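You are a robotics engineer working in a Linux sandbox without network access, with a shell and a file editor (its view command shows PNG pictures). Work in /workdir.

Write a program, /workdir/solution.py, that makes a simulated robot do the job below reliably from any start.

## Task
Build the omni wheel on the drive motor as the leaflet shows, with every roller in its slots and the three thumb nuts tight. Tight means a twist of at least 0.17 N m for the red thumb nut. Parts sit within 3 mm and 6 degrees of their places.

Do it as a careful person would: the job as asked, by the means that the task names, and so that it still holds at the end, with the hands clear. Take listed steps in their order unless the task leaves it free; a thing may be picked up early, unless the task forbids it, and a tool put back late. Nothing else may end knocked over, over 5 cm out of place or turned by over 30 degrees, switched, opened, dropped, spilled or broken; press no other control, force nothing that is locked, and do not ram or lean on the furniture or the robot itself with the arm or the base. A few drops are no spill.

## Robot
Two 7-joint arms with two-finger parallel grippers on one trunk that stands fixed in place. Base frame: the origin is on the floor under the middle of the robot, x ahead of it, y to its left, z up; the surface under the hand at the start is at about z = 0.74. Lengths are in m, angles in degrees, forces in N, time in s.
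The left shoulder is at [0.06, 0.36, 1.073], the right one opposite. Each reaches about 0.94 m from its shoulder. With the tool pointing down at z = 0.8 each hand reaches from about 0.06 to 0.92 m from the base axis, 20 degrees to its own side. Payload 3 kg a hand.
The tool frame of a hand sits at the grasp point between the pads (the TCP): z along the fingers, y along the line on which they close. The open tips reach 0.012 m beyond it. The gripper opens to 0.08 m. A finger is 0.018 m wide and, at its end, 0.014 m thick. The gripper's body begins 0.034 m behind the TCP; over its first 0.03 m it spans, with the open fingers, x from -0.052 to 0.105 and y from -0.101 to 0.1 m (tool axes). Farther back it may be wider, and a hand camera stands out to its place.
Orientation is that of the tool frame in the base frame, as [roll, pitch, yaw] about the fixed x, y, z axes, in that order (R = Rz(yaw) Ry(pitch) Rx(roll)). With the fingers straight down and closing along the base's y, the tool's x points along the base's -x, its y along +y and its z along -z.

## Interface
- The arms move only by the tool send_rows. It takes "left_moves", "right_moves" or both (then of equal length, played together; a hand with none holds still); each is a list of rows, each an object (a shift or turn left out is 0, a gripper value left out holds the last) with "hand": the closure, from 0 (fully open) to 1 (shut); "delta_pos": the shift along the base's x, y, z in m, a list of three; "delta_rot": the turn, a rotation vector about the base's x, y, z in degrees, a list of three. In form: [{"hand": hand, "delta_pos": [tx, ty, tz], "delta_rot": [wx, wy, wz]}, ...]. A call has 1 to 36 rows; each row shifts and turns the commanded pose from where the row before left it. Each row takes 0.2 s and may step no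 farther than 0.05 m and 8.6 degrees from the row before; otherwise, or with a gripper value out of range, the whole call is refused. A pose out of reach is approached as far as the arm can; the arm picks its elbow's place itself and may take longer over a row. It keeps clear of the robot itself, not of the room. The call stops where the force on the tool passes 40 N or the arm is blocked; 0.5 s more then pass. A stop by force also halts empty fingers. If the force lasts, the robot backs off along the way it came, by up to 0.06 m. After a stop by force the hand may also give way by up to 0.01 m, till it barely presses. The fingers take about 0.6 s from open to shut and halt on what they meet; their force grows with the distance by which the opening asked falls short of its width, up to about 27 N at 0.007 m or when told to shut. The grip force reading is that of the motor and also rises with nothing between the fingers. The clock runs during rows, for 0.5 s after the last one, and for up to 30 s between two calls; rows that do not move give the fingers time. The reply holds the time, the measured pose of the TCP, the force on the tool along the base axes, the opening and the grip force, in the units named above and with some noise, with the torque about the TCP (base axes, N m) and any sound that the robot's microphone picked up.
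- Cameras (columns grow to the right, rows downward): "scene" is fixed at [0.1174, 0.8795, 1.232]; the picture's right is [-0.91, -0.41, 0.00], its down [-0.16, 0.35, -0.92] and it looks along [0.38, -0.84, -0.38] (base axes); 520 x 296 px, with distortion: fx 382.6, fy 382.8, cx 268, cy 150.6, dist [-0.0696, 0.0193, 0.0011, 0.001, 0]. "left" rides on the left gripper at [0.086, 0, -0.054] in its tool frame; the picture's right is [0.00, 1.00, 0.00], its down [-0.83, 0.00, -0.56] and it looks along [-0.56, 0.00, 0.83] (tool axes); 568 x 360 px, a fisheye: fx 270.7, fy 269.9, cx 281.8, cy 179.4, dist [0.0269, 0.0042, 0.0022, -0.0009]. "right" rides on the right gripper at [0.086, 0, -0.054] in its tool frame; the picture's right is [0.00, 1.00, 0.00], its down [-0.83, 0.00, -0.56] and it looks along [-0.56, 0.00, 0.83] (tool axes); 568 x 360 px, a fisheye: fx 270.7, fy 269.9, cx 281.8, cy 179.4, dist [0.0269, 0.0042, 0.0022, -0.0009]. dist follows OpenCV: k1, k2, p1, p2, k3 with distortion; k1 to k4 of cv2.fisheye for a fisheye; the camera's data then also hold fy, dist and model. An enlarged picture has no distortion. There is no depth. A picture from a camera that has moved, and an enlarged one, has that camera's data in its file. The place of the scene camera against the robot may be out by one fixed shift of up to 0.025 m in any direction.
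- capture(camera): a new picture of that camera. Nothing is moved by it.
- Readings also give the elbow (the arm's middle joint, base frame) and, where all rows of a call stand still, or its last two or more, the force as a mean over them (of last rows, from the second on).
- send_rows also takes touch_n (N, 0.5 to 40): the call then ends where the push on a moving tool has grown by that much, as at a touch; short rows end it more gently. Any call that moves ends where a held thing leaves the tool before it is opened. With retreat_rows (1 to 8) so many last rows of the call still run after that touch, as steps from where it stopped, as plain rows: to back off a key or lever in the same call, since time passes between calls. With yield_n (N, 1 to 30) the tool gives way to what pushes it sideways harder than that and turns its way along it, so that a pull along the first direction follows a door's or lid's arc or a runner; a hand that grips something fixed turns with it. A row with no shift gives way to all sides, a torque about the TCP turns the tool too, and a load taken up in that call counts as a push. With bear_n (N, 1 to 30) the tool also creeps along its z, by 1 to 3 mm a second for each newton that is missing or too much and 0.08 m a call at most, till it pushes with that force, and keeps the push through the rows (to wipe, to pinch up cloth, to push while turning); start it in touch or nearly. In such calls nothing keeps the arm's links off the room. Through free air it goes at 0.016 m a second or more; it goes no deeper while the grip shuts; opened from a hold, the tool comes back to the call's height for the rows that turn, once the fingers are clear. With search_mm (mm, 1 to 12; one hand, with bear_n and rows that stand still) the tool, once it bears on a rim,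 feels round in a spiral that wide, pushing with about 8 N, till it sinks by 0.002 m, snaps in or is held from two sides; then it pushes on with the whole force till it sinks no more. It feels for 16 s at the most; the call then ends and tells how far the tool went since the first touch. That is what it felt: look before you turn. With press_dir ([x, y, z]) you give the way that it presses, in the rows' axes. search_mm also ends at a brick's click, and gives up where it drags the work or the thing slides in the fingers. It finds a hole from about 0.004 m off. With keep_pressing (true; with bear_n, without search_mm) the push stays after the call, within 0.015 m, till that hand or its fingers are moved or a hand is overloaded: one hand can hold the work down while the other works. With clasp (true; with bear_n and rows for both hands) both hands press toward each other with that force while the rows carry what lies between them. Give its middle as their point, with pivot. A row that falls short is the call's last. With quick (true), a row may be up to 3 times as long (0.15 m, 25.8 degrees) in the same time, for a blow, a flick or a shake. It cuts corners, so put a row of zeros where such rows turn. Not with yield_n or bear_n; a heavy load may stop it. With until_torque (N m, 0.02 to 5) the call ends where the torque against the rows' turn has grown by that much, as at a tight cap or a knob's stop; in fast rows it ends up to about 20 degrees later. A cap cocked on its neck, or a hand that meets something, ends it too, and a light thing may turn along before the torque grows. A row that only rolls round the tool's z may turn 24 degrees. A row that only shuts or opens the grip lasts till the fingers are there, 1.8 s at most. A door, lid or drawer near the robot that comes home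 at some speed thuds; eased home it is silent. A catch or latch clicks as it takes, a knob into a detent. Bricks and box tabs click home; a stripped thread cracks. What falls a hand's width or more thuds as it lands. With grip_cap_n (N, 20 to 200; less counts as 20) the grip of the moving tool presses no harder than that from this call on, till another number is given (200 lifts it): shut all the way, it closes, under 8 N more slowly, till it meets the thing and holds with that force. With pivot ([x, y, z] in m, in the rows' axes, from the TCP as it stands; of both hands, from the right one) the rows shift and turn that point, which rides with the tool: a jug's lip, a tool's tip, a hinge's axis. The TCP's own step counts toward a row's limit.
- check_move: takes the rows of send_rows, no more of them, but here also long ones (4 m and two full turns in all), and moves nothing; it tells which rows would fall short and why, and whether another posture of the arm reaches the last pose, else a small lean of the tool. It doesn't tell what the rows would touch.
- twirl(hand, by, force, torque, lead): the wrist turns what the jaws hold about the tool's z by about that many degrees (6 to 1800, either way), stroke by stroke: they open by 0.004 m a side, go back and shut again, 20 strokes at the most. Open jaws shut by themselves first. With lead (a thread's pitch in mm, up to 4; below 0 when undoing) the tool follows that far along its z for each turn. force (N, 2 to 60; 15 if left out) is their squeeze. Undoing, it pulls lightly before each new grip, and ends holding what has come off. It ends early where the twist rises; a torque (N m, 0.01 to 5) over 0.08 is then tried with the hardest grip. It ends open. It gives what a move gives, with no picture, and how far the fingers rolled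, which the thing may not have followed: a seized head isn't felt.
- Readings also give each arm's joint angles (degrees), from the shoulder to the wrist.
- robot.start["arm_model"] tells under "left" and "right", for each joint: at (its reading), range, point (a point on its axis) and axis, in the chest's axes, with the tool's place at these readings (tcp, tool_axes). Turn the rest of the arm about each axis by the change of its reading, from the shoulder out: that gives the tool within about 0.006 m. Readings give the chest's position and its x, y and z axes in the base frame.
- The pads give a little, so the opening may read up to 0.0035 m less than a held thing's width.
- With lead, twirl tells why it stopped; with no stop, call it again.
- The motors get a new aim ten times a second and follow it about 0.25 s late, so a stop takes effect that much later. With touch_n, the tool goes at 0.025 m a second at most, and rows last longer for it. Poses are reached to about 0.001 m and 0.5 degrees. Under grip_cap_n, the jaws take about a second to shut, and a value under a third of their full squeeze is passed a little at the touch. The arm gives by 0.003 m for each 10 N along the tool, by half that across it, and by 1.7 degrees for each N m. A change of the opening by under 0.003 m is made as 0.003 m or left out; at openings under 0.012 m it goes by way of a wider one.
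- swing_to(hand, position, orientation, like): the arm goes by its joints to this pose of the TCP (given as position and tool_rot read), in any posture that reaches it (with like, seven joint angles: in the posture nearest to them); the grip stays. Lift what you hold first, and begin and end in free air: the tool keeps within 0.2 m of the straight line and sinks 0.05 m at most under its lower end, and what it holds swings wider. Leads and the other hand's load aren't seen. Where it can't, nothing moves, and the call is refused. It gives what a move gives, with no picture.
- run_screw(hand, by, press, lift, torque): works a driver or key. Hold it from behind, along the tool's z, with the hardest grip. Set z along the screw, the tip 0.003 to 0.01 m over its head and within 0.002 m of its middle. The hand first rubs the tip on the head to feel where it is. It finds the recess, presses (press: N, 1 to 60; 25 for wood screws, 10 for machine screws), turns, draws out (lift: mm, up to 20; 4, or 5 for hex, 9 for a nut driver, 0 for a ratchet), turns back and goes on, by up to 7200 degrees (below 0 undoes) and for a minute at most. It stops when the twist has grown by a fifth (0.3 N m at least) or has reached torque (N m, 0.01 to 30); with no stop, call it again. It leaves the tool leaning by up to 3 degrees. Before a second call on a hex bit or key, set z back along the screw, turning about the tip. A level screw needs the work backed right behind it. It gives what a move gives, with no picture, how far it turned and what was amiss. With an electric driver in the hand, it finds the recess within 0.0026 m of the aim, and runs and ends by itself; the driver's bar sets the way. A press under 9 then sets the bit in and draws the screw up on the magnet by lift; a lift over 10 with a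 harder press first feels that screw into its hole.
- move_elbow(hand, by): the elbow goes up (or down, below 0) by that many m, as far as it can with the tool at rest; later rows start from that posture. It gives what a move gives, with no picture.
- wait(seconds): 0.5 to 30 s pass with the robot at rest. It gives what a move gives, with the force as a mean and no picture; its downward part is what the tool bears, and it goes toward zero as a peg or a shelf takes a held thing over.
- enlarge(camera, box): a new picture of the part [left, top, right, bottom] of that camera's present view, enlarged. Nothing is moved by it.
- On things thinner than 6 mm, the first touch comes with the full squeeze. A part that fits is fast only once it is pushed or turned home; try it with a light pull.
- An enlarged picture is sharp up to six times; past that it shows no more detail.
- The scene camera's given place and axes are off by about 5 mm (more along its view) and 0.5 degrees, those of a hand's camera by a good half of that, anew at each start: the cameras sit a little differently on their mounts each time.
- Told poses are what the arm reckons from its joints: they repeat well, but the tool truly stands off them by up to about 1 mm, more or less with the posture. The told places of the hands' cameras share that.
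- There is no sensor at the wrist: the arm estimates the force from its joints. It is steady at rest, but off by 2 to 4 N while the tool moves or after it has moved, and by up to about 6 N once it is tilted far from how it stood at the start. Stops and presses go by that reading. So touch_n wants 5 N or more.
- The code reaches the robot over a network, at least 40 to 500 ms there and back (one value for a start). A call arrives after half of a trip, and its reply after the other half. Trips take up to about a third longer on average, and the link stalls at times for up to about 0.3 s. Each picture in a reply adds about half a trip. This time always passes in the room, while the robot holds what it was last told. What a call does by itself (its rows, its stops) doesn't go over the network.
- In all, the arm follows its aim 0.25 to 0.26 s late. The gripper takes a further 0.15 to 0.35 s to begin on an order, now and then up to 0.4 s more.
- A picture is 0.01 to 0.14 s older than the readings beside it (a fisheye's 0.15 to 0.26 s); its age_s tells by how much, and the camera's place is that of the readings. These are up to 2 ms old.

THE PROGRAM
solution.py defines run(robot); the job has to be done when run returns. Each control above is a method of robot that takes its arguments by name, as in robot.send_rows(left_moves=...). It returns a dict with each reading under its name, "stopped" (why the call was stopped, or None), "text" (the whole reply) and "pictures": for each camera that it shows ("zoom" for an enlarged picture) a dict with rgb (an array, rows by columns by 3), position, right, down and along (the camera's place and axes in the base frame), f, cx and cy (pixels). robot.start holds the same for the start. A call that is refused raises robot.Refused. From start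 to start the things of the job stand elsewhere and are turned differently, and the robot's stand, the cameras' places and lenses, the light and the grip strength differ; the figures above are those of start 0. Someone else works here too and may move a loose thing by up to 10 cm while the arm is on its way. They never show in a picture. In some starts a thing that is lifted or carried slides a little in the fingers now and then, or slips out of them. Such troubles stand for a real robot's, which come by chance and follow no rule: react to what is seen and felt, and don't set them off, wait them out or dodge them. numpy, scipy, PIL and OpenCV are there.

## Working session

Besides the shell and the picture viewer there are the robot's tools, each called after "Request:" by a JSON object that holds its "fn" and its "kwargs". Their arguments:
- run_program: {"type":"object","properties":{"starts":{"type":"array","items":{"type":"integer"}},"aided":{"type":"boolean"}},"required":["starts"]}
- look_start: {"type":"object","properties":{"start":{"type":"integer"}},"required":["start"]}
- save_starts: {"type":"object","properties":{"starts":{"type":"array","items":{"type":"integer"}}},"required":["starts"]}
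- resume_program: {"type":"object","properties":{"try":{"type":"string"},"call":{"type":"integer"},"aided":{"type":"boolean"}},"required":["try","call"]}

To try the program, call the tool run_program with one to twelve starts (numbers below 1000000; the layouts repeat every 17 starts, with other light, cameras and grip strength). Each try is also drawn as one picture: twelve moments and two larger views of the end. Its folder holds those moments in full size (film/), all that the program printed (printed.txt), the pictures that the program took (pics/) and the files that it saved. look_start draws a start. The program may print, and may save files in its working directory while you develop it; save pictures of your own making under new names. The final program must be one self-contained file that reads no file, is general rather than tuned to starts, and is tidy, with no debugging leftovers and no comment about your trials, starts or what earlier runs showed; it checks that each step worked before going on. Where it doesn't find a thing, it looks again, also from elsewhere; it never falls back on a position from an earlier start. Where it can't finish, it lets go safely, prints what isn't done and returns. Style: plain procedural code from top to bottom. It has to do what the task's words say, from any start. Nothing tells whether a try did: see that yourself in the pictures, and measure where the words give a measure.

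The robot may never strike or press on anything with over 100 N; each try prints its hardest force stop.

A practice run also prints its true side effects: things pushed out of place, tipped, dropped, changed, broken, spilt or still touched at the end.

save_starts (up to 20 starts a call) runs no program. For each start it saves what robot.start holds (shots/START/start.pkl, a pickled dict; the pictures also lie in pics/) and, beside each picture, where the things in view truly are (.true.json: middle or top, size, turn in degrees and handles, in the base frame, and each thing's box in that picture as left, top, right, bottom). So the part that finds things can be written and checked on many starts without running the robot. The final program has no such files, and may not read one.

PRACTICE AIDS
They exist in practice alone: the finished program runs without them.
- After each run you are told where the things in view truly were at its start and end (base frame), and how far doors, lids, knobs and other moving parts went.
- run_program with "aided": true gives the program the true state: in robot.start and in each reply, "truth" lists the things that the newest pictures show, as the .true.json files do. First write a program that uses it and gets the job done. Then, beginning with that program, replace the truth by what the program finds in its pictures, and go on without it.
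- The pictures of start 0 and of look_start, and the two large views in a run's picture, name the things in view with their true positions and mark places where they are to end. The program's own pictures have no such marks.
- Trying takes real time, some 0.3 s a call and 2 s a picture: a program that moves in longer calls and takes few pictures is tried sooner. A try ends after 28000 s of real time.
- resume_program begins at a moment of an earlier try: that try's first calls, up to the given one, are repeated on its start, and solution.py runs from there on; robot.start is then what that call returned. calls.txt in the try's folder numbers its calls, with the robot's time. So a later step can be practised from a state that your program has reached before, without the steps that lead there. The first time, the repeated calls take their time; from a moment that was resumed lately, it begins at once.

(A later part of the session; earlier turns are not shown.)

View /workdir/tmp/m1.png

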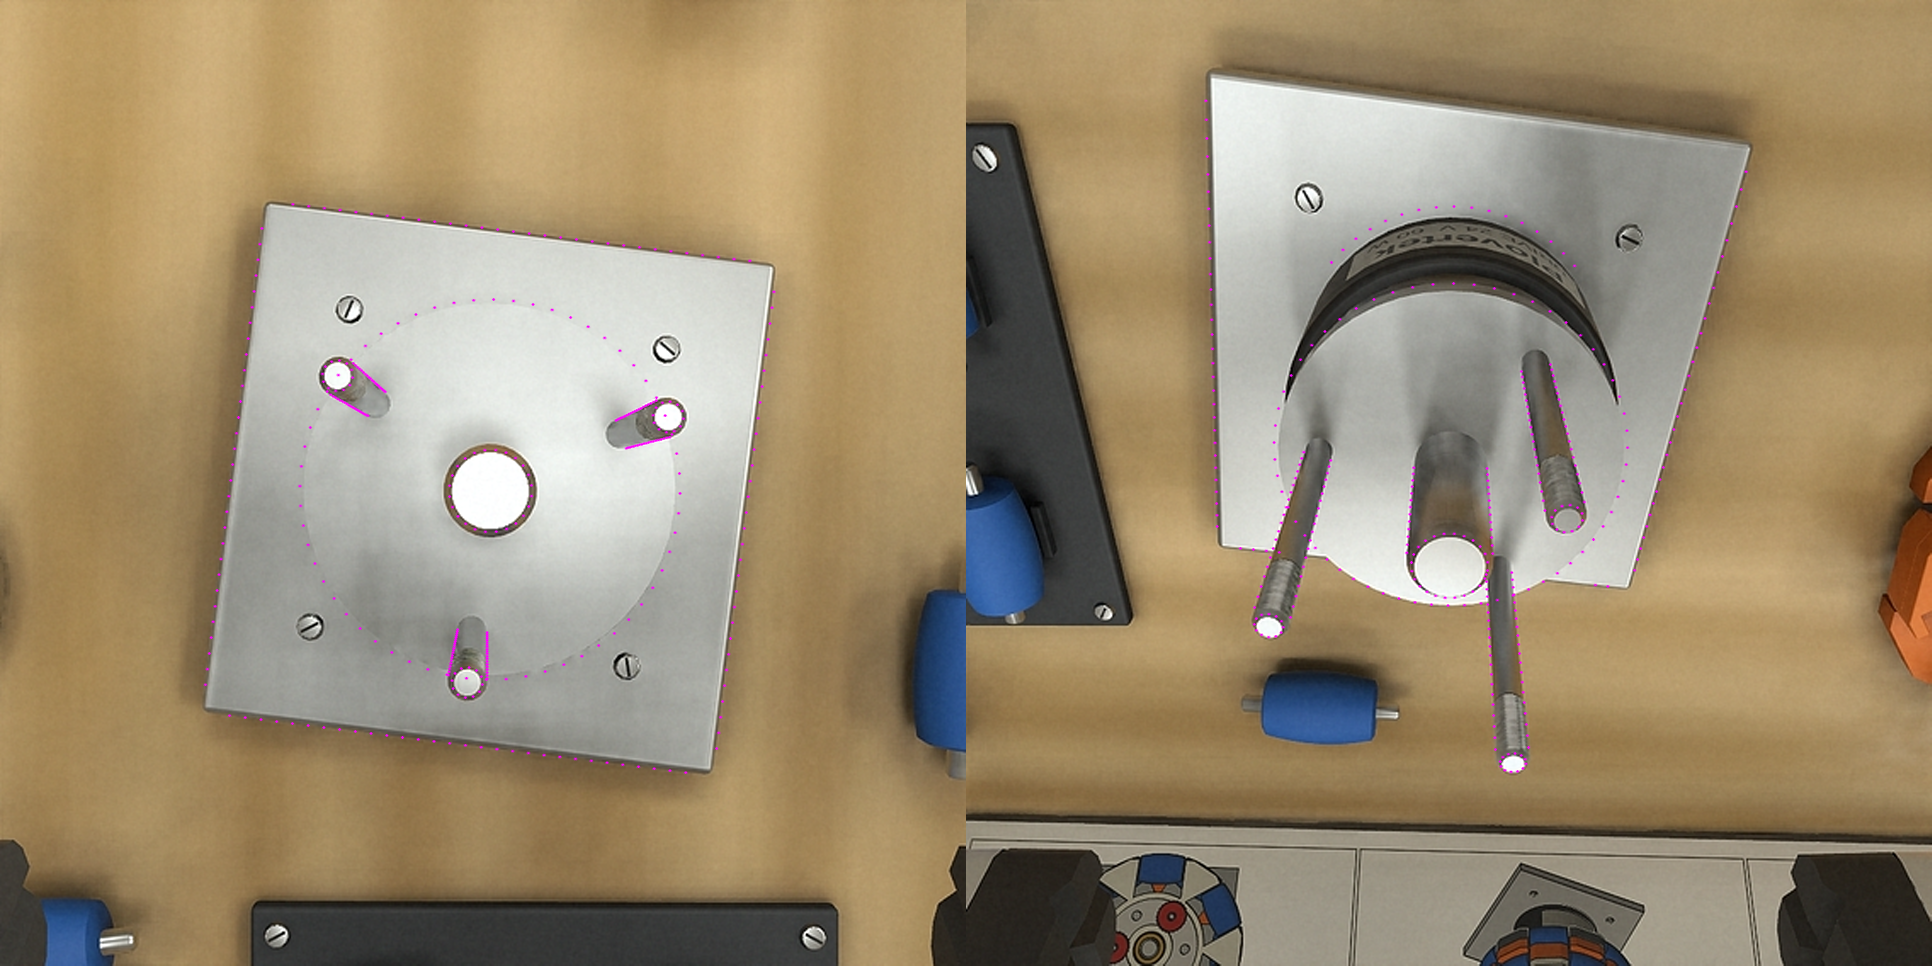

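```bash
cd /workdir && ls -la . src dev tmp runs && cat src/*.py
```

```text
.:
total 44
drwxr-xr-x  9 agent agent 4096 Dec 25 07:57 .
drwxr-xr-x 22 root  root  4096 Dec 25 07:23 ..
drwxr-xr-x  2 agent agent 4096 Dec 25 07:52 dev
drwxr-xr-x  2 agent agent 4096 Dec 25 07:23 pics
drwxr-xr-x 11 agent agent 4096 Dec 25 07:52 runs
drwxr-xr-x 19 agent agent 4096 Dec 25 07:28 shots
-rw-r--r--  1 agent agent 6501 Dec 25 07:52 solution.py
drwxr-xr-x  2 agent agent 4096 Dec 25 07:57 src
drwxr-xr-x  3 agent agent 4096 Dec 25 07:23 start0
drwxr-xr-x  2 agent agent 4096 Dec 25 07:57 tmp

dev:
total 32
drwxr-xr-x 2 agent agent 4096 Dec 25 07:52 .
drwxr-xr-x 9 agent agent 4096 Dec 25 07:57 ..
-rw-r--r-- 1 agent agent 3018 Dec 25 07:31 base.py
-rw-r--r-- 1 agent agent 1929 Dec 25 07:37 kin.py
-rw-r--r-- 1 agent agent  740 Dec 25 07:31 p1.py
-rw-r--r-- 1 agent agent 1161 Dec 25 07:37 p2.py
-rw-r--r-- 1 agent agent 2957 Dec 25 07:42 p3.py
-rw-r--r-- 1 agent agent 1554 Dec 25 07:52 p4.py

runs:
total 44
drwxr-xr-x 11 agent agent 4096 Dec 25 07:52 .
drwxr-xr-x  9 agent agent 4096 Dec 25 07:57 ..
drwxr-xr-x  3 agent agent 4096 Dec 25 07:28 002_start1
drwxr-xr-x  4 agent agent 4096 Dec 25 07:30 003_start3
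drwxr-xr-x  4 agent agent 4096 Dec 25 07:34 004_start11
drwxr-xr-x  4 agent agent 4096 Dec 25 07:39 005_start11
drwxr-xr-x  4 agent agent 4096 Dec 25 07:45 006_start0
drwxr-xr-x  4 agent agent 4096 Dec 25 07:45 006_start16
drwxr-xr-x  4 agent agent 4096 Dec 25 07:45 006_start8
drwxr-xr-x  4 agent agent 4096 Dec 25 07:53 007_start0
drwxr-xr-x  4 agent agent 4096 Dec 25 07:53 007_start1

src:
total 28
drwxr-xr-x 2 agent agent 4096 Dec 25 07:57 .
drwxr-xr-x 9 agent agent 4096 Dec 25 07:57 ..
-rw-r--r-- 1 agent agent 2307 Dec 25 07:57 00_head.py
-rw-r--r-- 1 agent agent 4845 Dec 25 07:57 10_parts.py
-rw-r--r-- 1 agent agent 5367 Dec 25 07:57 20_vision.py

tmp:
total 31488
drwxr-xr-x 2 agent agent    4096 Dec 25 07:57 .
drwxr-xr-x 9 agent agent    4096 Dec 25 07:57 ..
-rw-r--r-- 1 agent agent    1481 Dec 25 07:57 a.py
-rw-r--r-- 1 agent agent    1344 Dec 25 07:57 common.py
-rw-r--r-- 1 agent agent    3194 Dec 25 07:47 ef.py
-rw-r--r-- 1 agent agent    1650 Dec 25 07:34 geo.py
-rw-r--r-- 1 agent agent 1147710 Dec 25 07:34 grey_r.png
-rw-r--r-- 1 agent agent 1448187 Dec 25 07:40 h_r.png
-rw-r--r-- 1 agent agent 2735003 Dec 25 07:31 leaf1.png
-rw-r--r-- 1 agent agent 2834997 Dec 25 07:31 leaf2.png
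-rw-r--r-- 1 agent agent 1552126 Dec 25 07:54 m0.png
-rw-r--r-- 1 agent agent 2083946 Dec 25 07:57 m1.png
-rw-r--r-- 1 agent agent 2381394 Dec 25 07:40 m2.png
-rw-r--r-- 1 agent agent     636 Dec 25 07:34 mont.py
-rw-r--r-- 1 agent agent 1218162 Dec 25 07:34 orange_r.png
-rw-r--r-- 1 agent agent  566423 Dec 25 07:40 r_r.png
-rw-r--r-- 1 agent agent    1058 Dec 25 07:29 sheet.py
-rw-r--r-- 1 agent agent 5268462 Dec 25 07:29 sheet0.png
-rw-r--r-- 1 agent agent 5060807 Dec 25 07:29 sheet1.png
-rw-r--r-- 1 agent agent 4363824 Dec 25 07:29 sheet2.png
-rw-r--r-- 1 agent agent  342846 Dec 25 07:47 white.pkl
-rw-r--r-- 1 agent agent 1176337 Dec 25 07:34 white_r.png
"""Builds the omni wheel on the drive motor in the order of the leaflet.

Bush, grey plate, six rollers, orange plate, six rollers, white plate, clamp ring, three thumb nuts.
Parts are found by fitting their outlines to the hand cameras' pictures. Lengths are in m, angles
in degrees unless said otherwise. A pose is a pair (position, rotation matrix) in the base frame.
"""
import cv2
import numpy as np
from scipy.optimize import least_squares
from scipy.spatial.transform import Rotation

HANDS = ("left", "right")
UP = np.array([0.0, 0.0, 1.0])
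DOWN = np.diag([-1.0, 1.0, -1.0])
state = {}


class Trouble(Exception):
    """A step did not work and may be tried again."""


# ---------------------------------------------------------------- geometry

def turn(vector):
    """Rotation matrix of a rotation vector in radians."""
    return cv2.Rodrigues(np.asarray(vector, float))[0]


def rot_x(angle):
    return turn([np.radians(angle), 0, 0])


def rot_y(angle):
    return turn([0, np.radians(angle), 0])


def rot_z(angle):
    return turn([0, 0, np.radians(angle)])


def heading(vector):
    return np.degrees(np.arctan2(vector[1], vector[0]))


def direction(angle):
    return np.array([np.cos(np.radians(angle)), np.sin(np.radians(angle)), 0.0])


def wrap(angle, period=360.0):
    return (angle + period / 2) % period - period / 2


def lean_of(axis):
    """Angle between an axis and the vertical."""
    return np.degrees(np.arccos(min(1.0, abs(axis[2]))))


def apart(a, b):
    """Horizontal distance."""
    return np.hypot(a[0] - b[0], a[1] - b[1])


def placed(pose, points):
    return np.asarray(points) @ pose[1].T + pose[0]


def compose(outer, inner):
    return placed(outer, inner[0]), outer[1] @ inner[1]


def inverse(pose):
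    return -pose[1].T @ pose[0], pose[1].T


def raised(pose, height):
    return pose[0] + height * UP, pose[1]


def circle(radius, z, count, centre=(0.0, 0.0)):
    angles = np.arange(count) * 2 * np.pi / count
    return np.c_[centre[0] + radius * np.cos(angles), centre[1] + radius * np.sin(angles), np.full(count, z)]


def box(xs, ys, zs, step=1.0):
    """Points that fill a box."""
    axes = [np.linspace(a, b, 1 + max(1, int(np.ceil((b - a) / step)))) for a, b in (xs, ys, zs)]
    return np.stack(np.meshgrid(*axes), -1).reshape(-1, 3)


# ---------------------------------------------------------------- the parts

BOLT_CIRCLE = 0.029
HUB_RADIUS = 0.044
STAR_RADIUS = 0.0745
GAP_HALF = 0.01975
ROLLER_CIRCLE = 0.0625
ROLLER_RADIUS = 0.0125
ROLLER_HALF = 0.0185
AXLE_HALF = 0.0275
POCKET_SINK = 0.0035
BASE_HALF = 0.065
BASE_TOP = 0.008
FLANGE_TOP = 0.065
SHAFT_TOP = 0.108
STUD_TOP = 0.131
NUT_HEIGHT = 0.015
BUSH_HEIGHT = 0.044


def stacked(pieces):
    return tuple(np.vstack(part) for part in zip(*pieces))


def rim(radius, z, count, centre=(0.0, 0.0), outward=1.0):
    """Outline of a level circle: points, normals and tangents."""
    normals = circle(1.0, 0.0, count)
    return circle(radius, z, count, centre), outward * normals, np.cross(UP, normals)


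def line(start, end, z, count):
    """Outline of a level straight edge that has the solid on its left."""
    start, end = np.r_[start, z], np.r_[end, z]
    tangent = (end - start) / np.linalg.norm(end - start)
    points = start + (np.arange(count)[:, None] + 0.5) / count * (end - start)
    return points, np.tile(np.cross(tangent, UP), (count, 1)), np.tile(tangent, (count, 1))


def turned(piece, angle):
    return tuple(part @ rot_z(angle).T for part in piece)


def chosen(piece, keep):
    return tuple(part[keep] for part in piece)


def facing_away(piece, eye):
    """The top edges whose side walls the eye does not see."""
    return chosen(piece, np.sum(piece[1] * (eye - piece[0]), 1) < 0)


def lathe(profile, eye, step, centre=(0.0, 0.0)):
    """Silhouette of a convex body turned about z; the profile lists (radius, z) from below."""
    profile = np.array(profile, float)
    offset = np.r_[centre, 0.0]
    eye = eye - offset
    far, bearing = max(1e-6, np.hypot(eye[0], eye[1])), np.arctan2(eye[1], eye[0])
    edges = np.diff(profile, axis=0)
    lengths = np.linalg.norm(edges, axis=1)
    faces = np.c_[edges[:, 1], -edges[:, 0]] / lengths[:, None]
    pieces = [(np.zeros((0, 3)),) * 3]
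    for (r, z), edge, length, (out, up) in zip(profile, edges, lengths, faces):
        cosine = (r - up * (eye[2] - z) / out) / far if out > 1e-6 else 2.0
        if abs(cosine) < 0.98:
            count = max(1, round(length / step))
            stations = np.array([r, z]) + (np.arange(count)[:, None] + 0.5) / count * edge
            for angle in (bearing + np.arccos(cosine), bearing - np.arccos(cosine)):
                radial = np.array([np.cos(angle), np.sin(angle), 0.0])
                pieces.append((stations[:, :1] * radial + stations[:, 1:] * UP + offset,
                               np.tile(out * radial + up * UP, (count, 1)),
                               np.tile(edge[0] * radial + edge[1] * UP, (count, 1)) / length))
    for (r, z), below, above in zip(profile[1:-1], faces[:-1], faces[1:]):
        points, radial, tangents = rim(r, z, max(12, round(2 * np.pi * r / step)))
        front = [np.sum((out * radial + up * UP) * (eye - points), 1) > 0 for out, up in (below, above)]
        normals = (below[0] + above[0]) * radial + (below[1] + above[1]) * UP
        pieces.append(chosen((points + offset, normals, tangents), front[0] != front[1]))
    return stacked(pieces)


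def lathe_cloud(profile):
    return np.vstack([circle(r, z, 16) for r, z in profile if r > 0])


def bolt_holes(radius):
    return stacked([rim(radius, 0.0, 14, BOLT_CIRCLE * direction(60 * k)[:2], -1.0) for k in range(6)])


def star_plate(name, thickness, gaps_at):
    """A star plate; its frame lies in the top face with x through a bolt hole, gaps_at is the angle of a gap."""
    holes = stacked([bolt_holes(0.0037), rim(0.013, 0.0, 30, outward=-1.0)])
    hub = rim(HUB_RADIUS, 0.0, 90)
    sector = stacked([chosen(hub, np.abs(wrap(np.arange(90) * 4.0)) < 22),
                      line((0.044, GAP_HALF), (0.057, GAP_HALF), 0.0, 6)[:1] + (np.tile([0.0, -1.0, 0.0], (6, 1)),
                                                                            np.tile([1.0, 0.0, 0.0], (6, 1))),
                      line((0.057, -GAP_HALF), (0.044, -GAP_HALF), 0.0, 6),
                      turned(line((STAR_RADIUS, -0.011), (STAR_RADIUS, 0.011), 0.0, 9), 30)])
    outer = stacked([turned(sector, gaps_at + 60 * k) for k in range(6)])
    return {"name": name, "thickness": thickness, "gaps_at": gaps_at, "radius": STAR_RADIUS,
            "edges": stacked([holes, outer]), "outline": lambda eye: stacked([holes, facing_away(outer, eye)])}


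RING_HOLES = stacked([bolt_holes(0.0038), rim(0.0185, 0.0, 40, outward=-1.0)])
RING_RIM = rim(0.038, 0.0, 80)
RING = {"name": "clamp ring", "thickness": 0.007, "radius": 0.038, "edges": stacked([RING_HOLES, RING_RIM]),
        "outline": lambda eye: stacked([RING_HOLES, facing_away(RING_RIM, eye)])}
GREY = star_plate("grey star plate", 0.012, 0)
ORANGE = star_plate("orange star plate", 0.028, 30)
WHITE = star_plate("white star plate", 0.008, 30)
# ---------------------------------------------------------------- fitting outlines to pictures

def project(view, points):
    local = (np.asarray(points) - view["pose"][0]) @ view["pose"][1]
    return view["centre"] + view["f"] * local[..., :2] / np.maximum(local[..., 2:], 1e-3)


def on_plane(view, pixels, z):
    """Where the rays through these pixels meet a level plane."""
    flat = (np.asarray(pixels, float) - view["centre"]) / view["f"]
    rays = np.concatenate([flat, np.ones_like(flat[..., :1])], -1) @ view["pose"][1].T
    return view["pose"][0] + rays * (z - view["pose"][0][2]) / np.minimum(rays[..., 2:], -0.05)


def sample(image, pixels):
    pixels = np.asarray(pixels, np.float32)
    grid = pixels if pixels.ndim == 3 else pixels[None]
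    values = cv2.remap(image, grid[..., 0], grid[..., 1], cv2.INTER_LINEAR, borderMode=cv2.BORDER_CONSTANT)
    return values if pixels.ndim == 3 else values[0]


def silhouette(view, cloud):
    return cv2.convexHull(np.round(np.clip(project(view, cloud), -4000, 4000)).astype(np.int32))


def unhidden(view, clouds):
    """Mask of the pixels that neither the hand nor one of these convex clouds covers."""
    mask = np.zeros(view["image"].shape[:2], np.uint8)
    mask[3:-3, 3:-3] = 1
    for cloud in list(clouds) + view["hand"]:
        if ((cloud - view["pose"][0]) @ view["pose"][1][:, 2]).min() > 0.005:
            cv2.fillConvexPoly(mask, silhouette(view, cloud), 0)
    return cv2.erode(mask, np.ones((5, 5), np.uint8))


def find_edges(view, points, normals, tangents, reach, tint):
    """For each outline point the nearest strong edge across it: pixel, unit normal and whether one was found.

    With a tint (weights of red, green and blue) only edges count at which that tint fades outward.
    """
    pixels = project(view, points)
    along = project(view, points + 1e-4 * tangents) - pixels
    along /= np.linalg.norm(along, axis=1, keepdims=True) + 1e-12
    across = np.c_[along[:, 1], -along[:, 0]]
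    across *= np.where(np.sum(across * (project(view, points + 1e-4 * normals) - pixels), 1) < 0, -1, 1)[:, None]
    steps = np.arange(-reach - 1, reach + 1.01, 0.5)
    lines = pixels[:, None] + steps[None, :, None] * across[:, None]
    profile = sum(sample(view["image"], lines + k * along[:, None]) for k in (-1.5, 0, 1.5)) / 3
    slope = profile[:, 3:] - profile[:, :-3]
    steps = (steps[3:] + steps[:-3]) / 2
    strength = np.linalg.norm(slope, axis=2) if tint is None else np.maximum(-slope @ np.array(tint), 0)
    middle = strength[:, 1:-1]
    peaks = (middle >= strength[:, :-2]) & (middle > strength[:, 2:]) & (middle > 3.0)
    score = np.where(peaks, np.sqrt(middle) * np.exp(-0.5 * (steps[1:-1] / reach) ** 2), 0)
    best, rows = score.argmax(1) + 1, np.arange(len(points))
    a, b, c = strength[rows, best - 1], strength[rows, best], strength[rows, best + 1]
    offset = steps[best] + np.clip(0.25 * (a - c) / np.minimum(a - 2 * b + c, -1e-6), -0.25, 0.25)
    return pixels + offset[:, None] * across, across, score.max(1) > 0


def visible_outline(view, shape, pose, mask):
    points, normals, tangents = shape["outline"](placed(inverse(pose), view["pose"][0]))
    if len(points):
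        seen = sample(mask, project(view, placed(pose, points))) > 0
        points, normals, tangents = points[seen], normals[seen], tangents[seen]
    return points, normals, tangents


def match_outline(view, shape, pose, mask, reach):
    """Outline points of the shape with the edges found for them, and how many were looked for."""
    points, normals, tangents = visible_outline(view, shape, pose, mask)
    if len(points) < 12:
        raise Trouble("too little of the %s is in view" % shape["name"])
    pixels, across, found = find_edges(view, placed(pose, points), normals @ pose[1].T, tangents @ pose[1].T,
                                       reach, shape.get("tint"))
    return points[found], pixels[found], across[found], len(points)


def misfit(view, pose, match):
    points, pixels, across, _ = match
    return np.sum((project(view, placed(pose, points)) - pixels) * across, 1)


def pixels_per_metre(view, point):
    return view["f"] / max(0.02, (point - view["pose"][0]) @ view["pose"][1][:, 2])


def fit(view, shape, guess, spread, reach=0.003, hiding=()):
    """Pose of a shape from its edges, and the share of its outline that agrees with the picture.

    spread: how far the guess may be off, as (sideways, in height, in lean, in heading).
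    """
    sideways, height, lean, head = spread
    scale = np.array([sideways, sideways, height, np.radians(lean), np.radians(lean), np.radians(head)])
    mask = unhidden(view, hiding)
    density = pixels_per_metre(view, guess[0])
    last = max(2.0, 0.0004 * density)

    def moved(x):
        return guess[0] + x[:3] * scale[:3], turn(x[3:] * scale[3:]) @ guess[1]

    x = np.zeros(6)
    for span in list(np.geomspace(max(last, reach * density), last, 5)) + [last]:
        match = match_outline(view, shape, moved(x), mask, np.ceil(span))
        soft = span / 4

        def cost(x):
            error = misfit(view, moved(x), match) / soft
            return np.r_[np.sign(error) * np.sqrt(np.log1p(error ** 2)), x]

        x = least_squares(cost, x, method="lm", max_nfev=60).x
    pose = moved(x)
    return pose, np.sum(np.abs(misfit(view, pose, match)) < 0.45 * last) / match[3]
```

```bash
cd /workdir && cat dev/base.py dev/kin.py dev/p4.py tmp/common.py
```

```text
import numpy as np, json, pickle, cv2
from scipy.spatial.transform import Rotation as Rot

S = {}
def rpy(a): return Rot.from_euler('xyz', a, degrees=True).as_matrix()
def Rz(a): return Rot.from_euler('z', a, degrees=True).as_matrix()
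def Ry(a): return Rot.from_euler('y', a, degrees=True).as_matrix()
def Rx(a): return Rot.from_euler('x', a, degrees=True).as_matrix()
DOWN = np.diag([-1., 1., -1.])
CAMP = np.array([0.086, 0, -0.054])
def init(robot):
    S['robot'] = robot; S['r'] = robot.start
def upd(r):
    if 'left_position' in r: S['r'] = r
    return r
def pose(h):
    r = S['r']; return np.array(r[h + '_position']), rpy(r[h + '_tool_rot'])
def rows_to(p0, R0, p, R, step=0.045, turn=8.0, hand=None):
    d = np.array(p) - p0
    w = Rot.from_matrix(R @ R0.T).as_rotvec(degrees=True)
    n = max(1, int(np.ceil(max(np.linalg.norm(d) / step, np.linalg.norm(w) / turn))))
    row = {'delta_pos': (d / n).tolist(), 'delta_rot': (w / n).tolist()}
    if hand is not None: row['hand'] = hand
    return [dict(row) for _ in range(n)]
def send(h, rows, **k):
    for i in range(0, len(rows), 36):
        r = upd(S['robot'].send_rows(**{h + '_moves': rows[i:i + 36]}, **k))
        if r['stopped']: print('STOP', r['stopped']); break
    return r
def goto(h, p, R, step=0.045, turn=8.0, hand=None, **k):
    p0, R0 = pose(h)
    r = send(h, rows_to(p0, R0, p, R, step, turn, hand), **k)
    p1, R1 = pose(h)
    print('goto', h, np.round(p, 4), 'err mm', np.round((p1 - p) * 1000, 1), np.round(Rot.from_matrix(R1 @ R.T).as_rotvec(degrees=True), 2), r[h + '_joint angles'], r['time_s'])
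    return r
def campose(h):
    c = S['robot'].start['pictures'][h]
    p0 = np.array(S['robot'].start[h + '_position']); R0 = rpy(S['robot'].start[h + '_tool_rot'])
    Rc = np.array([c['right'], c['down'], c['along']]).T
    p, R = pose(h)
    return p + R @ R0.T @ (c['position'] - p0), R @ R0.T @ Rc, c
def fish(h, X):
    pc, Rc, c = campose(h)
    v = (np.atleast_2d(X) - pc) @ Rc
    r = np.hypot(v[:, 0], v[:, 1]); th = np.arctan2(r, v[:, 2]); k = c['dist']
    td = th * (1 + k[0] * th**2 + k[1] * th**4 + k[2] * th**6 + k[3] * th**8)
    return np.c_[c['cx'] + c['f'] * td * v[:, 0] / np.maximum(r, 1e-9), c['cy'] + c['fy'] * td * v[:, 1] / np.maximum(r, 1e-9)]
def zoom(h, X, rad, name=None):
    pc, Rc, c = campose(h)
    u = fish(h, X)[0]; s = c['f'] * rad / np.linalg.norm(np.array(X) - pc)
    box = [max(0, u[0] - s), max(0, u[1] - s), min(568, u[0] + s), min(360, u[1] + s)]
    r = S['robot'].enlarge(camera=h, box=[int(b) for b in box])
    p = r['pictures']['zoom']
    if name:
        p = dict(p); p['tool'] = pose(h); pickle.dump(p, open(name + '.pkl', 'wb'))
        cv2.imwrite(name + '.png', p['rgb'][..., ::-1])
    return p
def look_pose(X, dist, yaw, lean):
    """lean: angle of the camera's axis from straight down (34.3 with the tool straight down)."""
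    R = Rz(yaw) @ Ry(34.25 - lean) @ DOWN
    along = R @ np.array([-0.563, 0, 0.8265])
    return np.array(X) - dist * along - R @ CAMP, R
def fk(h, q):
    m = S['robot'].start['arm_model'][h]
    R = np.eye(3); t = np.zeros(3); axes = []; pts = []
    for i in range(7):
        a = np.array(m['axis'][i]); a = a / np.linalg.norm(a); c = np.array(m['point'][i])
        axes.append(R @ a); pts.append(R @ c + t)
        Ri = cv2.Rodrigues(a * np.radians(q[i] - m['at'][i]))[0]
        t = t + R @ (c - Ri @ c); R = R @ Ri
    ch = np.array(S['robot'].start['chest position'])
    return R @ np.array(m['tcp']) + t + ch, R @ np.array(m['tool_axes']).T, np.array(axes), np.array(pts) + ch
def ik(h, p, R, q0, pull=0.0, rest=None):
    lim = np.array(S['robot'].start['arm_model'][h]['range'])
    q = np.array(q0, float)
    for it in range(80):
        pc, Rc, ax, pt = fk(h, q)
        e = np.r_[p - pc, 0.3 * cv2.Rodrigues(R @ Rc.T)[0].ravel()]
        J = np.vstack([np.cross(ax, pc - pt).T, 0.3 * ax.T])
        Ji = J.T @ np.linalg.inv(J @ J.T + 1e-4 * np.eye(6))
        dq = Ji @ e
        if rest is not None and it < 50: dq += (np.eye(7) - Ji @ J) @ (0.3 * np.radians(rest - q) * np.array([.3, .1, 1, .1, .5, .1, 0]))
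        dq = np.degrees(dq); dq *= min(1, 20 / (np.abs(dq).max() + 1e-9))
        q = np.clip(q + dq, lim[:, 0] + 3, lim[:, 1] - 3)
    return q, np.linalg.norm(e)
REST = np.array([0, 0, 0, 120, 0, 60, 0.])
def swing(h, p, R):
    best = None
    for q7 in (-150, -45, 60):
        q, e = ik(h, np.array(p, float), R, np.r_[REST[:6], q7], rest=REST)
        if best is None or e < best[1] - 1e-4: best = q, e
    q, e = best
    r = upd(S['robot'].swing_to(hand=h, position=list(map(float, p)), orientation=Rot.from_matrix(R).as_euler('xyz', degrees=True).tolist(), like=q.tolist()))
    p1, R1 = pose(h)
    print('swing', h, np.round(p, 4), 'err mm', np.round((p1 - p) * 1000, 1), np.round(Rot.from_matrix(R1 @ R.T).as_rotvec(degrees=True), 2), np.round(q, 1), round(e, 4), r[h + '_joint angles'], r['time_s'], r['stopped'])
    return r
def run(robot):
    init(robot)
    D=[]
    for h,y in (('left',0.33),('right',-0.27)):
        R=Ry(24.25)@DOWN; swing(h,np.array([0.45,y,1.32])-R@CAMP,R)
    upd(robot.wait(seconds=0.5))
    for h,box in (('left',[140,0,430,280]),('left',[20,20,270,280]),('right',[140,0,430,280]),('right',[300,20,550,280])):
        p=dict(robot.enlarge(camera=h,box=box)['pictures']['zoom']); p['tool']=pose(h); p['hand']=h; D.append(p)
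    pickle.dump(D,open('data.pkl','wb'))
    T={t['name']:t for t in robot.start['truth']}
    if abs(T['drive motor']['centre'][0]-0.417)<0.002 or abs(T['drive motor']['centre'][0]-0.611)<0.002:
        h='right'; rng=np.random.default_rng(0)
        swing(h,[0.45,-0.1,0.95],DOWN); upd(robot.wait(seconds=0.5))
        c=np.array([0.45,-0.1,0.95])
        def rep(tag):
            p,R=pose(h); print(tag,np.round((p-c)*1000,1),np.round(Rot.from_matrix(R@DOWN.T).as_rotvec(degrees=True),1))
        rep('swing')
        for k in range(10):
            d=rng.normal(size=3)*0.002; c=c+d; send(h,[{'delta_pos':d.tolist()}]); rep(f'move {np.round(d*1000,1)}')
            if k<5: send(h,[{}]*3); rep('   still')
        for k in range(8):
            d=np.array([0,0,-0.002]); c=c+d; send(h,[{'delta_pos':d.tolist()}]+[{}]*2); rep('down2')
        for k in range(4):
            d=np.array([0,0,-0.001]); c=c+d*10; send(h,[{'delta_pos':d.tolist()}]*10,touch_n=6); rep('down10 touch')
        for k in range(4):
            d=np.array([0,0,0.01]); c=c+d; send(h,[{'delta_pos':d.tolist()}]+[{}]*2); rep('up10')
    print('.'*1500)
import glob,pickle,json,sys
src=''.join(open(f).read() for f in sorted(glob.glob('/workdir/src/*.py')))
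exec(compile(src,'sol','exec'))
np.set_printoptions(precision=2,suppress=True,linewidth=200)
MR=np.array([[0,1,0],[-0.8265,0,-0.563],[-0.563,0,0.8265]]).T; _U,_,_V=np.linalg.svd(MR);MR=_U@_V
def oldview(d,m=np.zeros(6)):
    A=np.array([d['right'],d['down'],d['along']]).T; U,_,V=np.linalg.svd(A); Rt=U@V@MR.T
    tool=(d['tool'][0],Rt); m=np.array(m,float)
    return dict(rgb=d['rgb'],image=cv2.GaussianBlur(d['rgb'].astype(np.float32),(0,0),0.8),f=d['f'],centre=np.array([d['cx'],d['cy']]),tool=tool,
       pose=compose(tool,(np.array([0.086,0,-0.0547])+m[:3]/1000,turn(np.radians(m[3:]))@MR)),hand=[])
def overlay(view,pts,sc=1,im=None,col=(255,0,255)):
    if im is None: im=cv2.resize(view['rgb'],None,fx=sc,fy=sc,interpolation=cv2.INTER_CUBIC)
    for q in project(view,pts): cv2.circle(im,tuple(np.round(np.clip(q+0.5,-999,2999)*sc*16-8).astype(int).tolist()),12,col,-1,cv2.LINE_AA,4)
    return im
def save(ims,name='m1',cols=3):
    ims=list(ims)
    while len(ims)%cols: ims.append(np.zeros_like(ims[0]))
    cv2.imwrite(f'/workdir/tmp/{name}.png',np.vstack([np.hstack(ims[i:i+cols]) for i in range(0,len(ims),cols)])[...,::-1])
def truth(s): 
    return json.load(open(f'/workdir/shots/{s}/pics/000_left.true.json'))['things']
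```

```bash
cd /workdir && cat tmp/a.py tmp/geo.py tmp/mont.py && python3 -c "
import json,pickle
d=pickle.load(open('shots/0/start.pkl','rb'))
print([k for k in d])
print(d['arm_model'])
print({k:(v if k!='rgb' else v.shape) for k,v in d['pictures']['left'].items()})
t=json.load(open('shots/0/pics/000_left.true.json'))
for x in t['things']: print(x)
print([k for k in t])
"
```

```text
from common import *
M={0:[1.218,1.387,-0.303,-0.314,0.089,0.105],8:[-1.698,-0.464,7.035,-0.003,-0.103,-0.12],16:[3.046,0.223,-1.421,0.342,-0.094,-0.041]}
def motor_outline(g,eye):
    half,btop,fr,ftop,sr,stop,tr,ttop,br,bz=g
    base=stacked([turned(line((half,-0.06),(half,0.06),btop,30),90*k) for k in range(4)])
    d=eye-base[0]; keep=np.ones(len(d),bool)
    for z in np.linspace(0.01,0.065,6):
        q=base[0]+d*((z-btop)/d[:,2:]); keep&=np.hypot(q[:,0],q[:,1])>0.046
    L=[facing_away(chosen(base,keep),eye),rim(fr,ftop,60),rim(sr-0.001,stop,24),lathe([(sr,ftop+0.003),(sr,stop-0.002)],eye,0.003),
       chosen(rim(br,btop,60),rim(br,btop,60)[1]@eye>br*1.3)]
    for k in range(3):
        c=BOLT_CIRCLE*direction(120*k)[:2]
        L+=[lathe([(tr,ftop+0.003),(tr,ttop-0.002)],eye,0.003,c),rim(tr-0.0007,ttop,12,c)]
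    return L
g=[0.065,0.008,0.039,0.065,0.008,0.108,0.003,0.131,0.042,0.05]
ims=[]
for s in (0,16):
    D={d['name']:d for d in pickle.load(open(f'/workdir/runs/006_start{s}/data.pkl','rb'))}
    t=[t for t in truth(s) if t['name']=='drive motor'][0]
    pose=(np.array(t['centre'][:2]+[0.7396]),rot_z(t['yaw']))
    sh={'name':'m','outline':lambda e:stacked(motor_outline(g,e))}
    for n in ('motor_0','motor_1'):
        v=oldview(D[n],M[s]); p,q=fit(v,sh,pose,(0.003,0.0001,0.01,2)); print(s,n,p[0]*1000,heading(p[1][:,0]),q)
        if s==16: ims.append(overlay(v,placed(p,sh['outline'](placed(inverse(p),v['pose'][0]))[0]),1.7))
save(ims,cols=2)
import numpy as np, cv2, pickle
def proj(p,X):
    X=np.asarray(X,float)
    v=(X-p['position'])@np.array([p['right'],p['down'],p['along']]).T
    return np.stack([p['cx']+p['f']*v[...,0]/v[...,2],p['cy']+p['f']*v[...,1]/v[...,2]],-1)
def ray(p,u):
    u=np.asarray(u,float)
    return ((u[...,0:1]-p['cx'])/p['f'])*p['right']+((u[...,1:2]-p['cy'])/p['f'])*p['down']+p['along']
def onz(p,u,z):
    d=ray(p,u); return p['position']+d*((z-p['position'][2])/d[...,2:3])
def rect(p,c,z,half,res,yaw=0):
    n=int(2*half/res); g=(np.arange(n)-(n-1)/2)*res
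    a,b=np.meshgrid(g,-g)
    cs,sn=np.cos(np.radians(yaw)),np.sin(np.radians(yaw))
    X=np.stack([c[0]+a*cs-b*sn,c[1]+a*sn+b*cs,np.full_like(a,z)],-1)
    u=proj(p,X).astype(np.float32)
    return cv2.remap(p['rgb'],u[...,0],u[...,1],cv2.INTER_CUBIC)
def grid(im,res,step=0.005):
    im=im.copy(); n=im.shape[0]; c=(n-1)/2; o=im.copy()
    k=int(n/2*res/step)
    for i in range(-k,k+1):
        q=int(round(c+i*step/res))
        col=(255,0,255) if i%2==0 else (0,255,255)
        cv2.line(o,(q,0),(q,n),col,1); cv2.line(o,(0,q),(n,q),col,1)
    im=cv2.addWeighted(im,0.75,o,0.25,0)
    for i in range(-k,k+1):
        q=int(round(c+i*step/res))
        if i%2==0:
            cv2.putText(im,str(int(round(i*step*1000))),(q-8,10),0,0.35,(255,255,255)); cv2.putText(im,str(int(round(-i*step*1000))),(0,q+3),0,0.35,(255,255,255))
    return im
def tri(ps,us):
    A=np.zeros((3,3));b=np.zeros(3)
    for p,u in zip(ps,us):
        d=ray(p,u);d/=np.linalg.norm(d);M=np.eye(3)-np.outer(d,d);A+=M;b+=M@p['position']
    X=np.linalg.solve(A,b); return X,[np.round(proj(p,X)-u,1) for p,u in zip(ps,us)]
import sys
from PIL import Image, ImageDraw
import os
def mont(files,out,cols=3,size=568,label=True):
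    n=len(files); rows=(n+cols-1)//cols
    ims=[Image.open(f).convert('RGB') for f in files]
    hs=[int(size*im.height/im.width) for im in ims]
    H=max(hs)
    W=Image.new('RGB',(size*cols,H*rows))
    for k,im in enumerate(ims):
        im=im.resize((size,hs[k]),Image.LANCZOS)
        if label: ImageDraw.Draw(im).text((3,3),os.path.basename(files[k]),fill=(255,0,255))
        W.paste(im,((k%cols)*size,(k//cols)*H))
    W.save(out)
if __name__=='__main__':
    mont(sys.argv[4:],sys.argv[1],int(sys.argv[2]),int(sys.argv[3]))
['stopped', 'text', 'time_s', 'left_position', 'left_tool_rot', 'left_wrist_force', 'left_torque', 'left_opening', 'left_gripper_force', 'left_joint angles', 'left_elbow', 'right_position', 'right_tool_rot', 'right_wrist_force', 'right_torque', 'right_opening', 'right_gripper_force', 'right_joint angles', 'right_elbow', 'chest position', 'chest axes', 'pictures', 'arm_model']
{'left': {'at': [16.21, 21.83, 3.83, 99.49, -1.53, 58.66, 20.67], 'range': [[-164.0, 164.0], [-99.0, 99.0], [-164.0, 164.0], [6.0, 174.0], [-164.0, 164.0], [-33.0, 179.0], [-209.0, 119.0]], 'point': [[0.06, 0.36, 0.0], [0.06, 0.36, 0.0], [0.1728, 0.3272, 0.2933], [0.2447, 0.3006, 0.2627], [0.5927, 0.172, 0.1339], [0.5927, 0.172, 0.1339], [0.6752, 0.1409, 0.027]], 'axis': [[0.0, 0.0, -1.0], [0.2792, 0.9602, 0.0], [-0.357, 0.1038, -0.9283], [0.3382, 0.9407, -0.0249], [-0.7999, 0.3013, 0.519], [0.3513, 0.9363, -0.0021], [-0.0005, 0.0024, 1.0]], 'slides': [False, False, False, False, False, False, False], 'tcp': [0.6752, 0.1406, -0.073], 'tool_axes': [[-1.0, -0.0018, -0.0005], [-0.0018, 1.0, -0.0024], [0.0005, -0.0024, -1.0]]}, 'right': {'at': [7.97, -23.47, 5.54, 150.91, 2.76, 52.48, 11.29], 'range': [[-164.0, 164.0], [-99.0, 99.0], [-164.0, 164.0], [6.0, 174.0], [-164.0, 164.0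], [-33.0, 179.0], [-209.0, 119.0]], 'point': [[0.06, -0.36, 0.0], [0.06, -0.36, 0.0], [-0.0646, -0.3774, 0.2899], [0.0088, -0.3591, 0.3226], [0.3559, -0.2853, 0.1541], [0.3559, -0.2853, 0.1541], [0.4422, -0.268, 0.0471]], 'axis': [[0.0, 0.0, 1.0], [-0.1386, 0.9903, 0.0], [-0.3944, -0.0552, 0.9173], [-0.2256, 0.9735, -0.0384], [0.7777, 0.1562, -0.6089], [-0.1971, 0.9804, -0.0002], [0.0002, -0.0002, -1.0]], 'slides': [False, False, False, False, False, False, False], 'tcp': [0.4422, -0.268, -0.0529], 'tool_axes': [[-1.0, -0.0013, -0.0002], [-0.0013, 1.0, -0.0002], [0.0002, -0.0002, -1.0]]}}
{'position': array([0.5898, 0.1406, 1.0548]), 'right': array([-0.0029,  1.    , -0.0019]), 'down': array([0.8261, 0.0034, 0.5635]), 'along': array([ 5.635e-01,  1.000e-04, -8.261e-01]), 'f': 270.7, 'cx': 281.8, 'cy': 179.4, 'fy': 269.9, 'dist': array([ 0.0269,  0.0042,  0.0022, -0.0009]), 'model': 'fisheye', 'age_s': 0.233, 'rgb': (360, 568, 3)}
{'name': 'drive motor', 'centre': [0.417, -0.052, 0.806], 'size': [0.13, 0.13, 0.131], 'yaw': 175.0, 'tilt': 0, 'foot_top_z': [0.74, 0.871], 'box': [14, -130, 182, -7]}
{'name': 'brass bush', 'centre': [0.368, -0.184, 0.762], 'size': [0.025, 0.025, 0.044], 'yaw': 55.0, 'tilt': 0, 'foot_top_z': [0.74, 0.784]}
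{'name': 'grey star plate', 'centre': [0.321, 0.15, 0.746], 'size': [0.141, 0.149, 0.012], 'yaw': -38.0, 'tilt': 0, 'foot_top_z': [0.74, 0.752]}
{'name': 'orange star plate', 'centre': [0.53, 0.125, 0.754], 'size': [0.149, 0.149, 0.028], 'yaw': -98.0, 'tilt': 0, 'foot_top_z': [0.74, 0.768], 'box': [172, -105, 348, 39]}
{'name': 'white star plate', 'centre': [0.548, 0.357, 0.744], 'size': [0.149, 0.141, 0.008], 'yaw': -75.0, 'tilt': 0, 'foot_top_z': [0.74, 0.748], 'box': [384, -76, 528, 80]}
{'name': 'clamp ring', 'centre': [0.288, -0.197, 0.743], 'size': [0.078, 0.078, 0.007], 'yaw': 88.0, 'tilt': 0, 'foot_top_z': [0.74, 0.747]}
{'name': 'blue roller', 'centre': [0.631, -0.28, 0.752], 'size': [0.054, 0.024, 0.025], 'yaw': 177.0, 'tilt': 0, 'foot_top_z': [0.74, 0.765], 'box': [-4, 71, 23, 115]}
{'name': 'blue roller', 'centre': [0.266, -0.249, 0.754], 'size': [0.054, 0.024, 0.025], 'yaw': 85.0, 'tilt': 12, 'foot_top_z': [0.736, 0.772]}
{'name': 'blue roller', 'centre': [0.343, -0.297, 0.752], 'size': [0.054, 0.024, 0.025], 'yaw': 123.0, 'tilt': 0, 'foot_top_z': [0.74, 0.765]}
{'name': 'blue roller', 'centre': [0.514, -0.537, 0.752], 'size': [0.054, 0.024, 0.025], 'yaw': -105.0, 'tilt': 0, 'foot_top_z': [0.74, 0.765]}
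{'name': 'blue roller', 'centre': [0.54, -0.309, 0.758], 'size': [0.054, 0.024, 0.025], 'yaw': -91.0, 'tilt': 0, 'foot_top_z': [0.746, 0.771], 'box': [-23, 27, -2, 56]}
{'name': 'blue roller', 'centre': [0.661, -0.402, 0.752], 'size': [0.054, 0.024, 0.025], 'yaw': -141.0, 'tilt': 0, 'foot_top_z': [0.74, 0.765], 'box': [-31, 103, -8, 134]}
{'name': 'blue roller', 'centre': [0.608, -0.1, 0.752], 'size': [0.054, 0.024, 0.025], 'yaw': -145.0, 'tilt': 0, 'foot_top_z': [0.74, 0.765], 'box': [66, 33, 107, 79]}
{'name': 'blue roller', 'centre': [0.369, -0.465, 0.752], 'size': [0.054, 0.024, 0.025], 'yaw': -18.0, 'tilt': 0, 'foot_top_z': [0.74, 0.765]}
{'name': 'blue roller', 'centre': [0.29, -0.036, 0.752], 'size': [0.054, 0.024, 0.025], 'yaw': -110.0, 'tilt': 0, 'foot_top_z': [0.74, 0.765]}
{'name': 'blue roller', 'centre': [0.575, -0.528, 0.752], 'size': [0.054, 0.024, 0.025], 'yaw': 48.0, 'tilt': 0, 'foot_top_z': [0.74, 0.765]}
['time_s', 'things']
```

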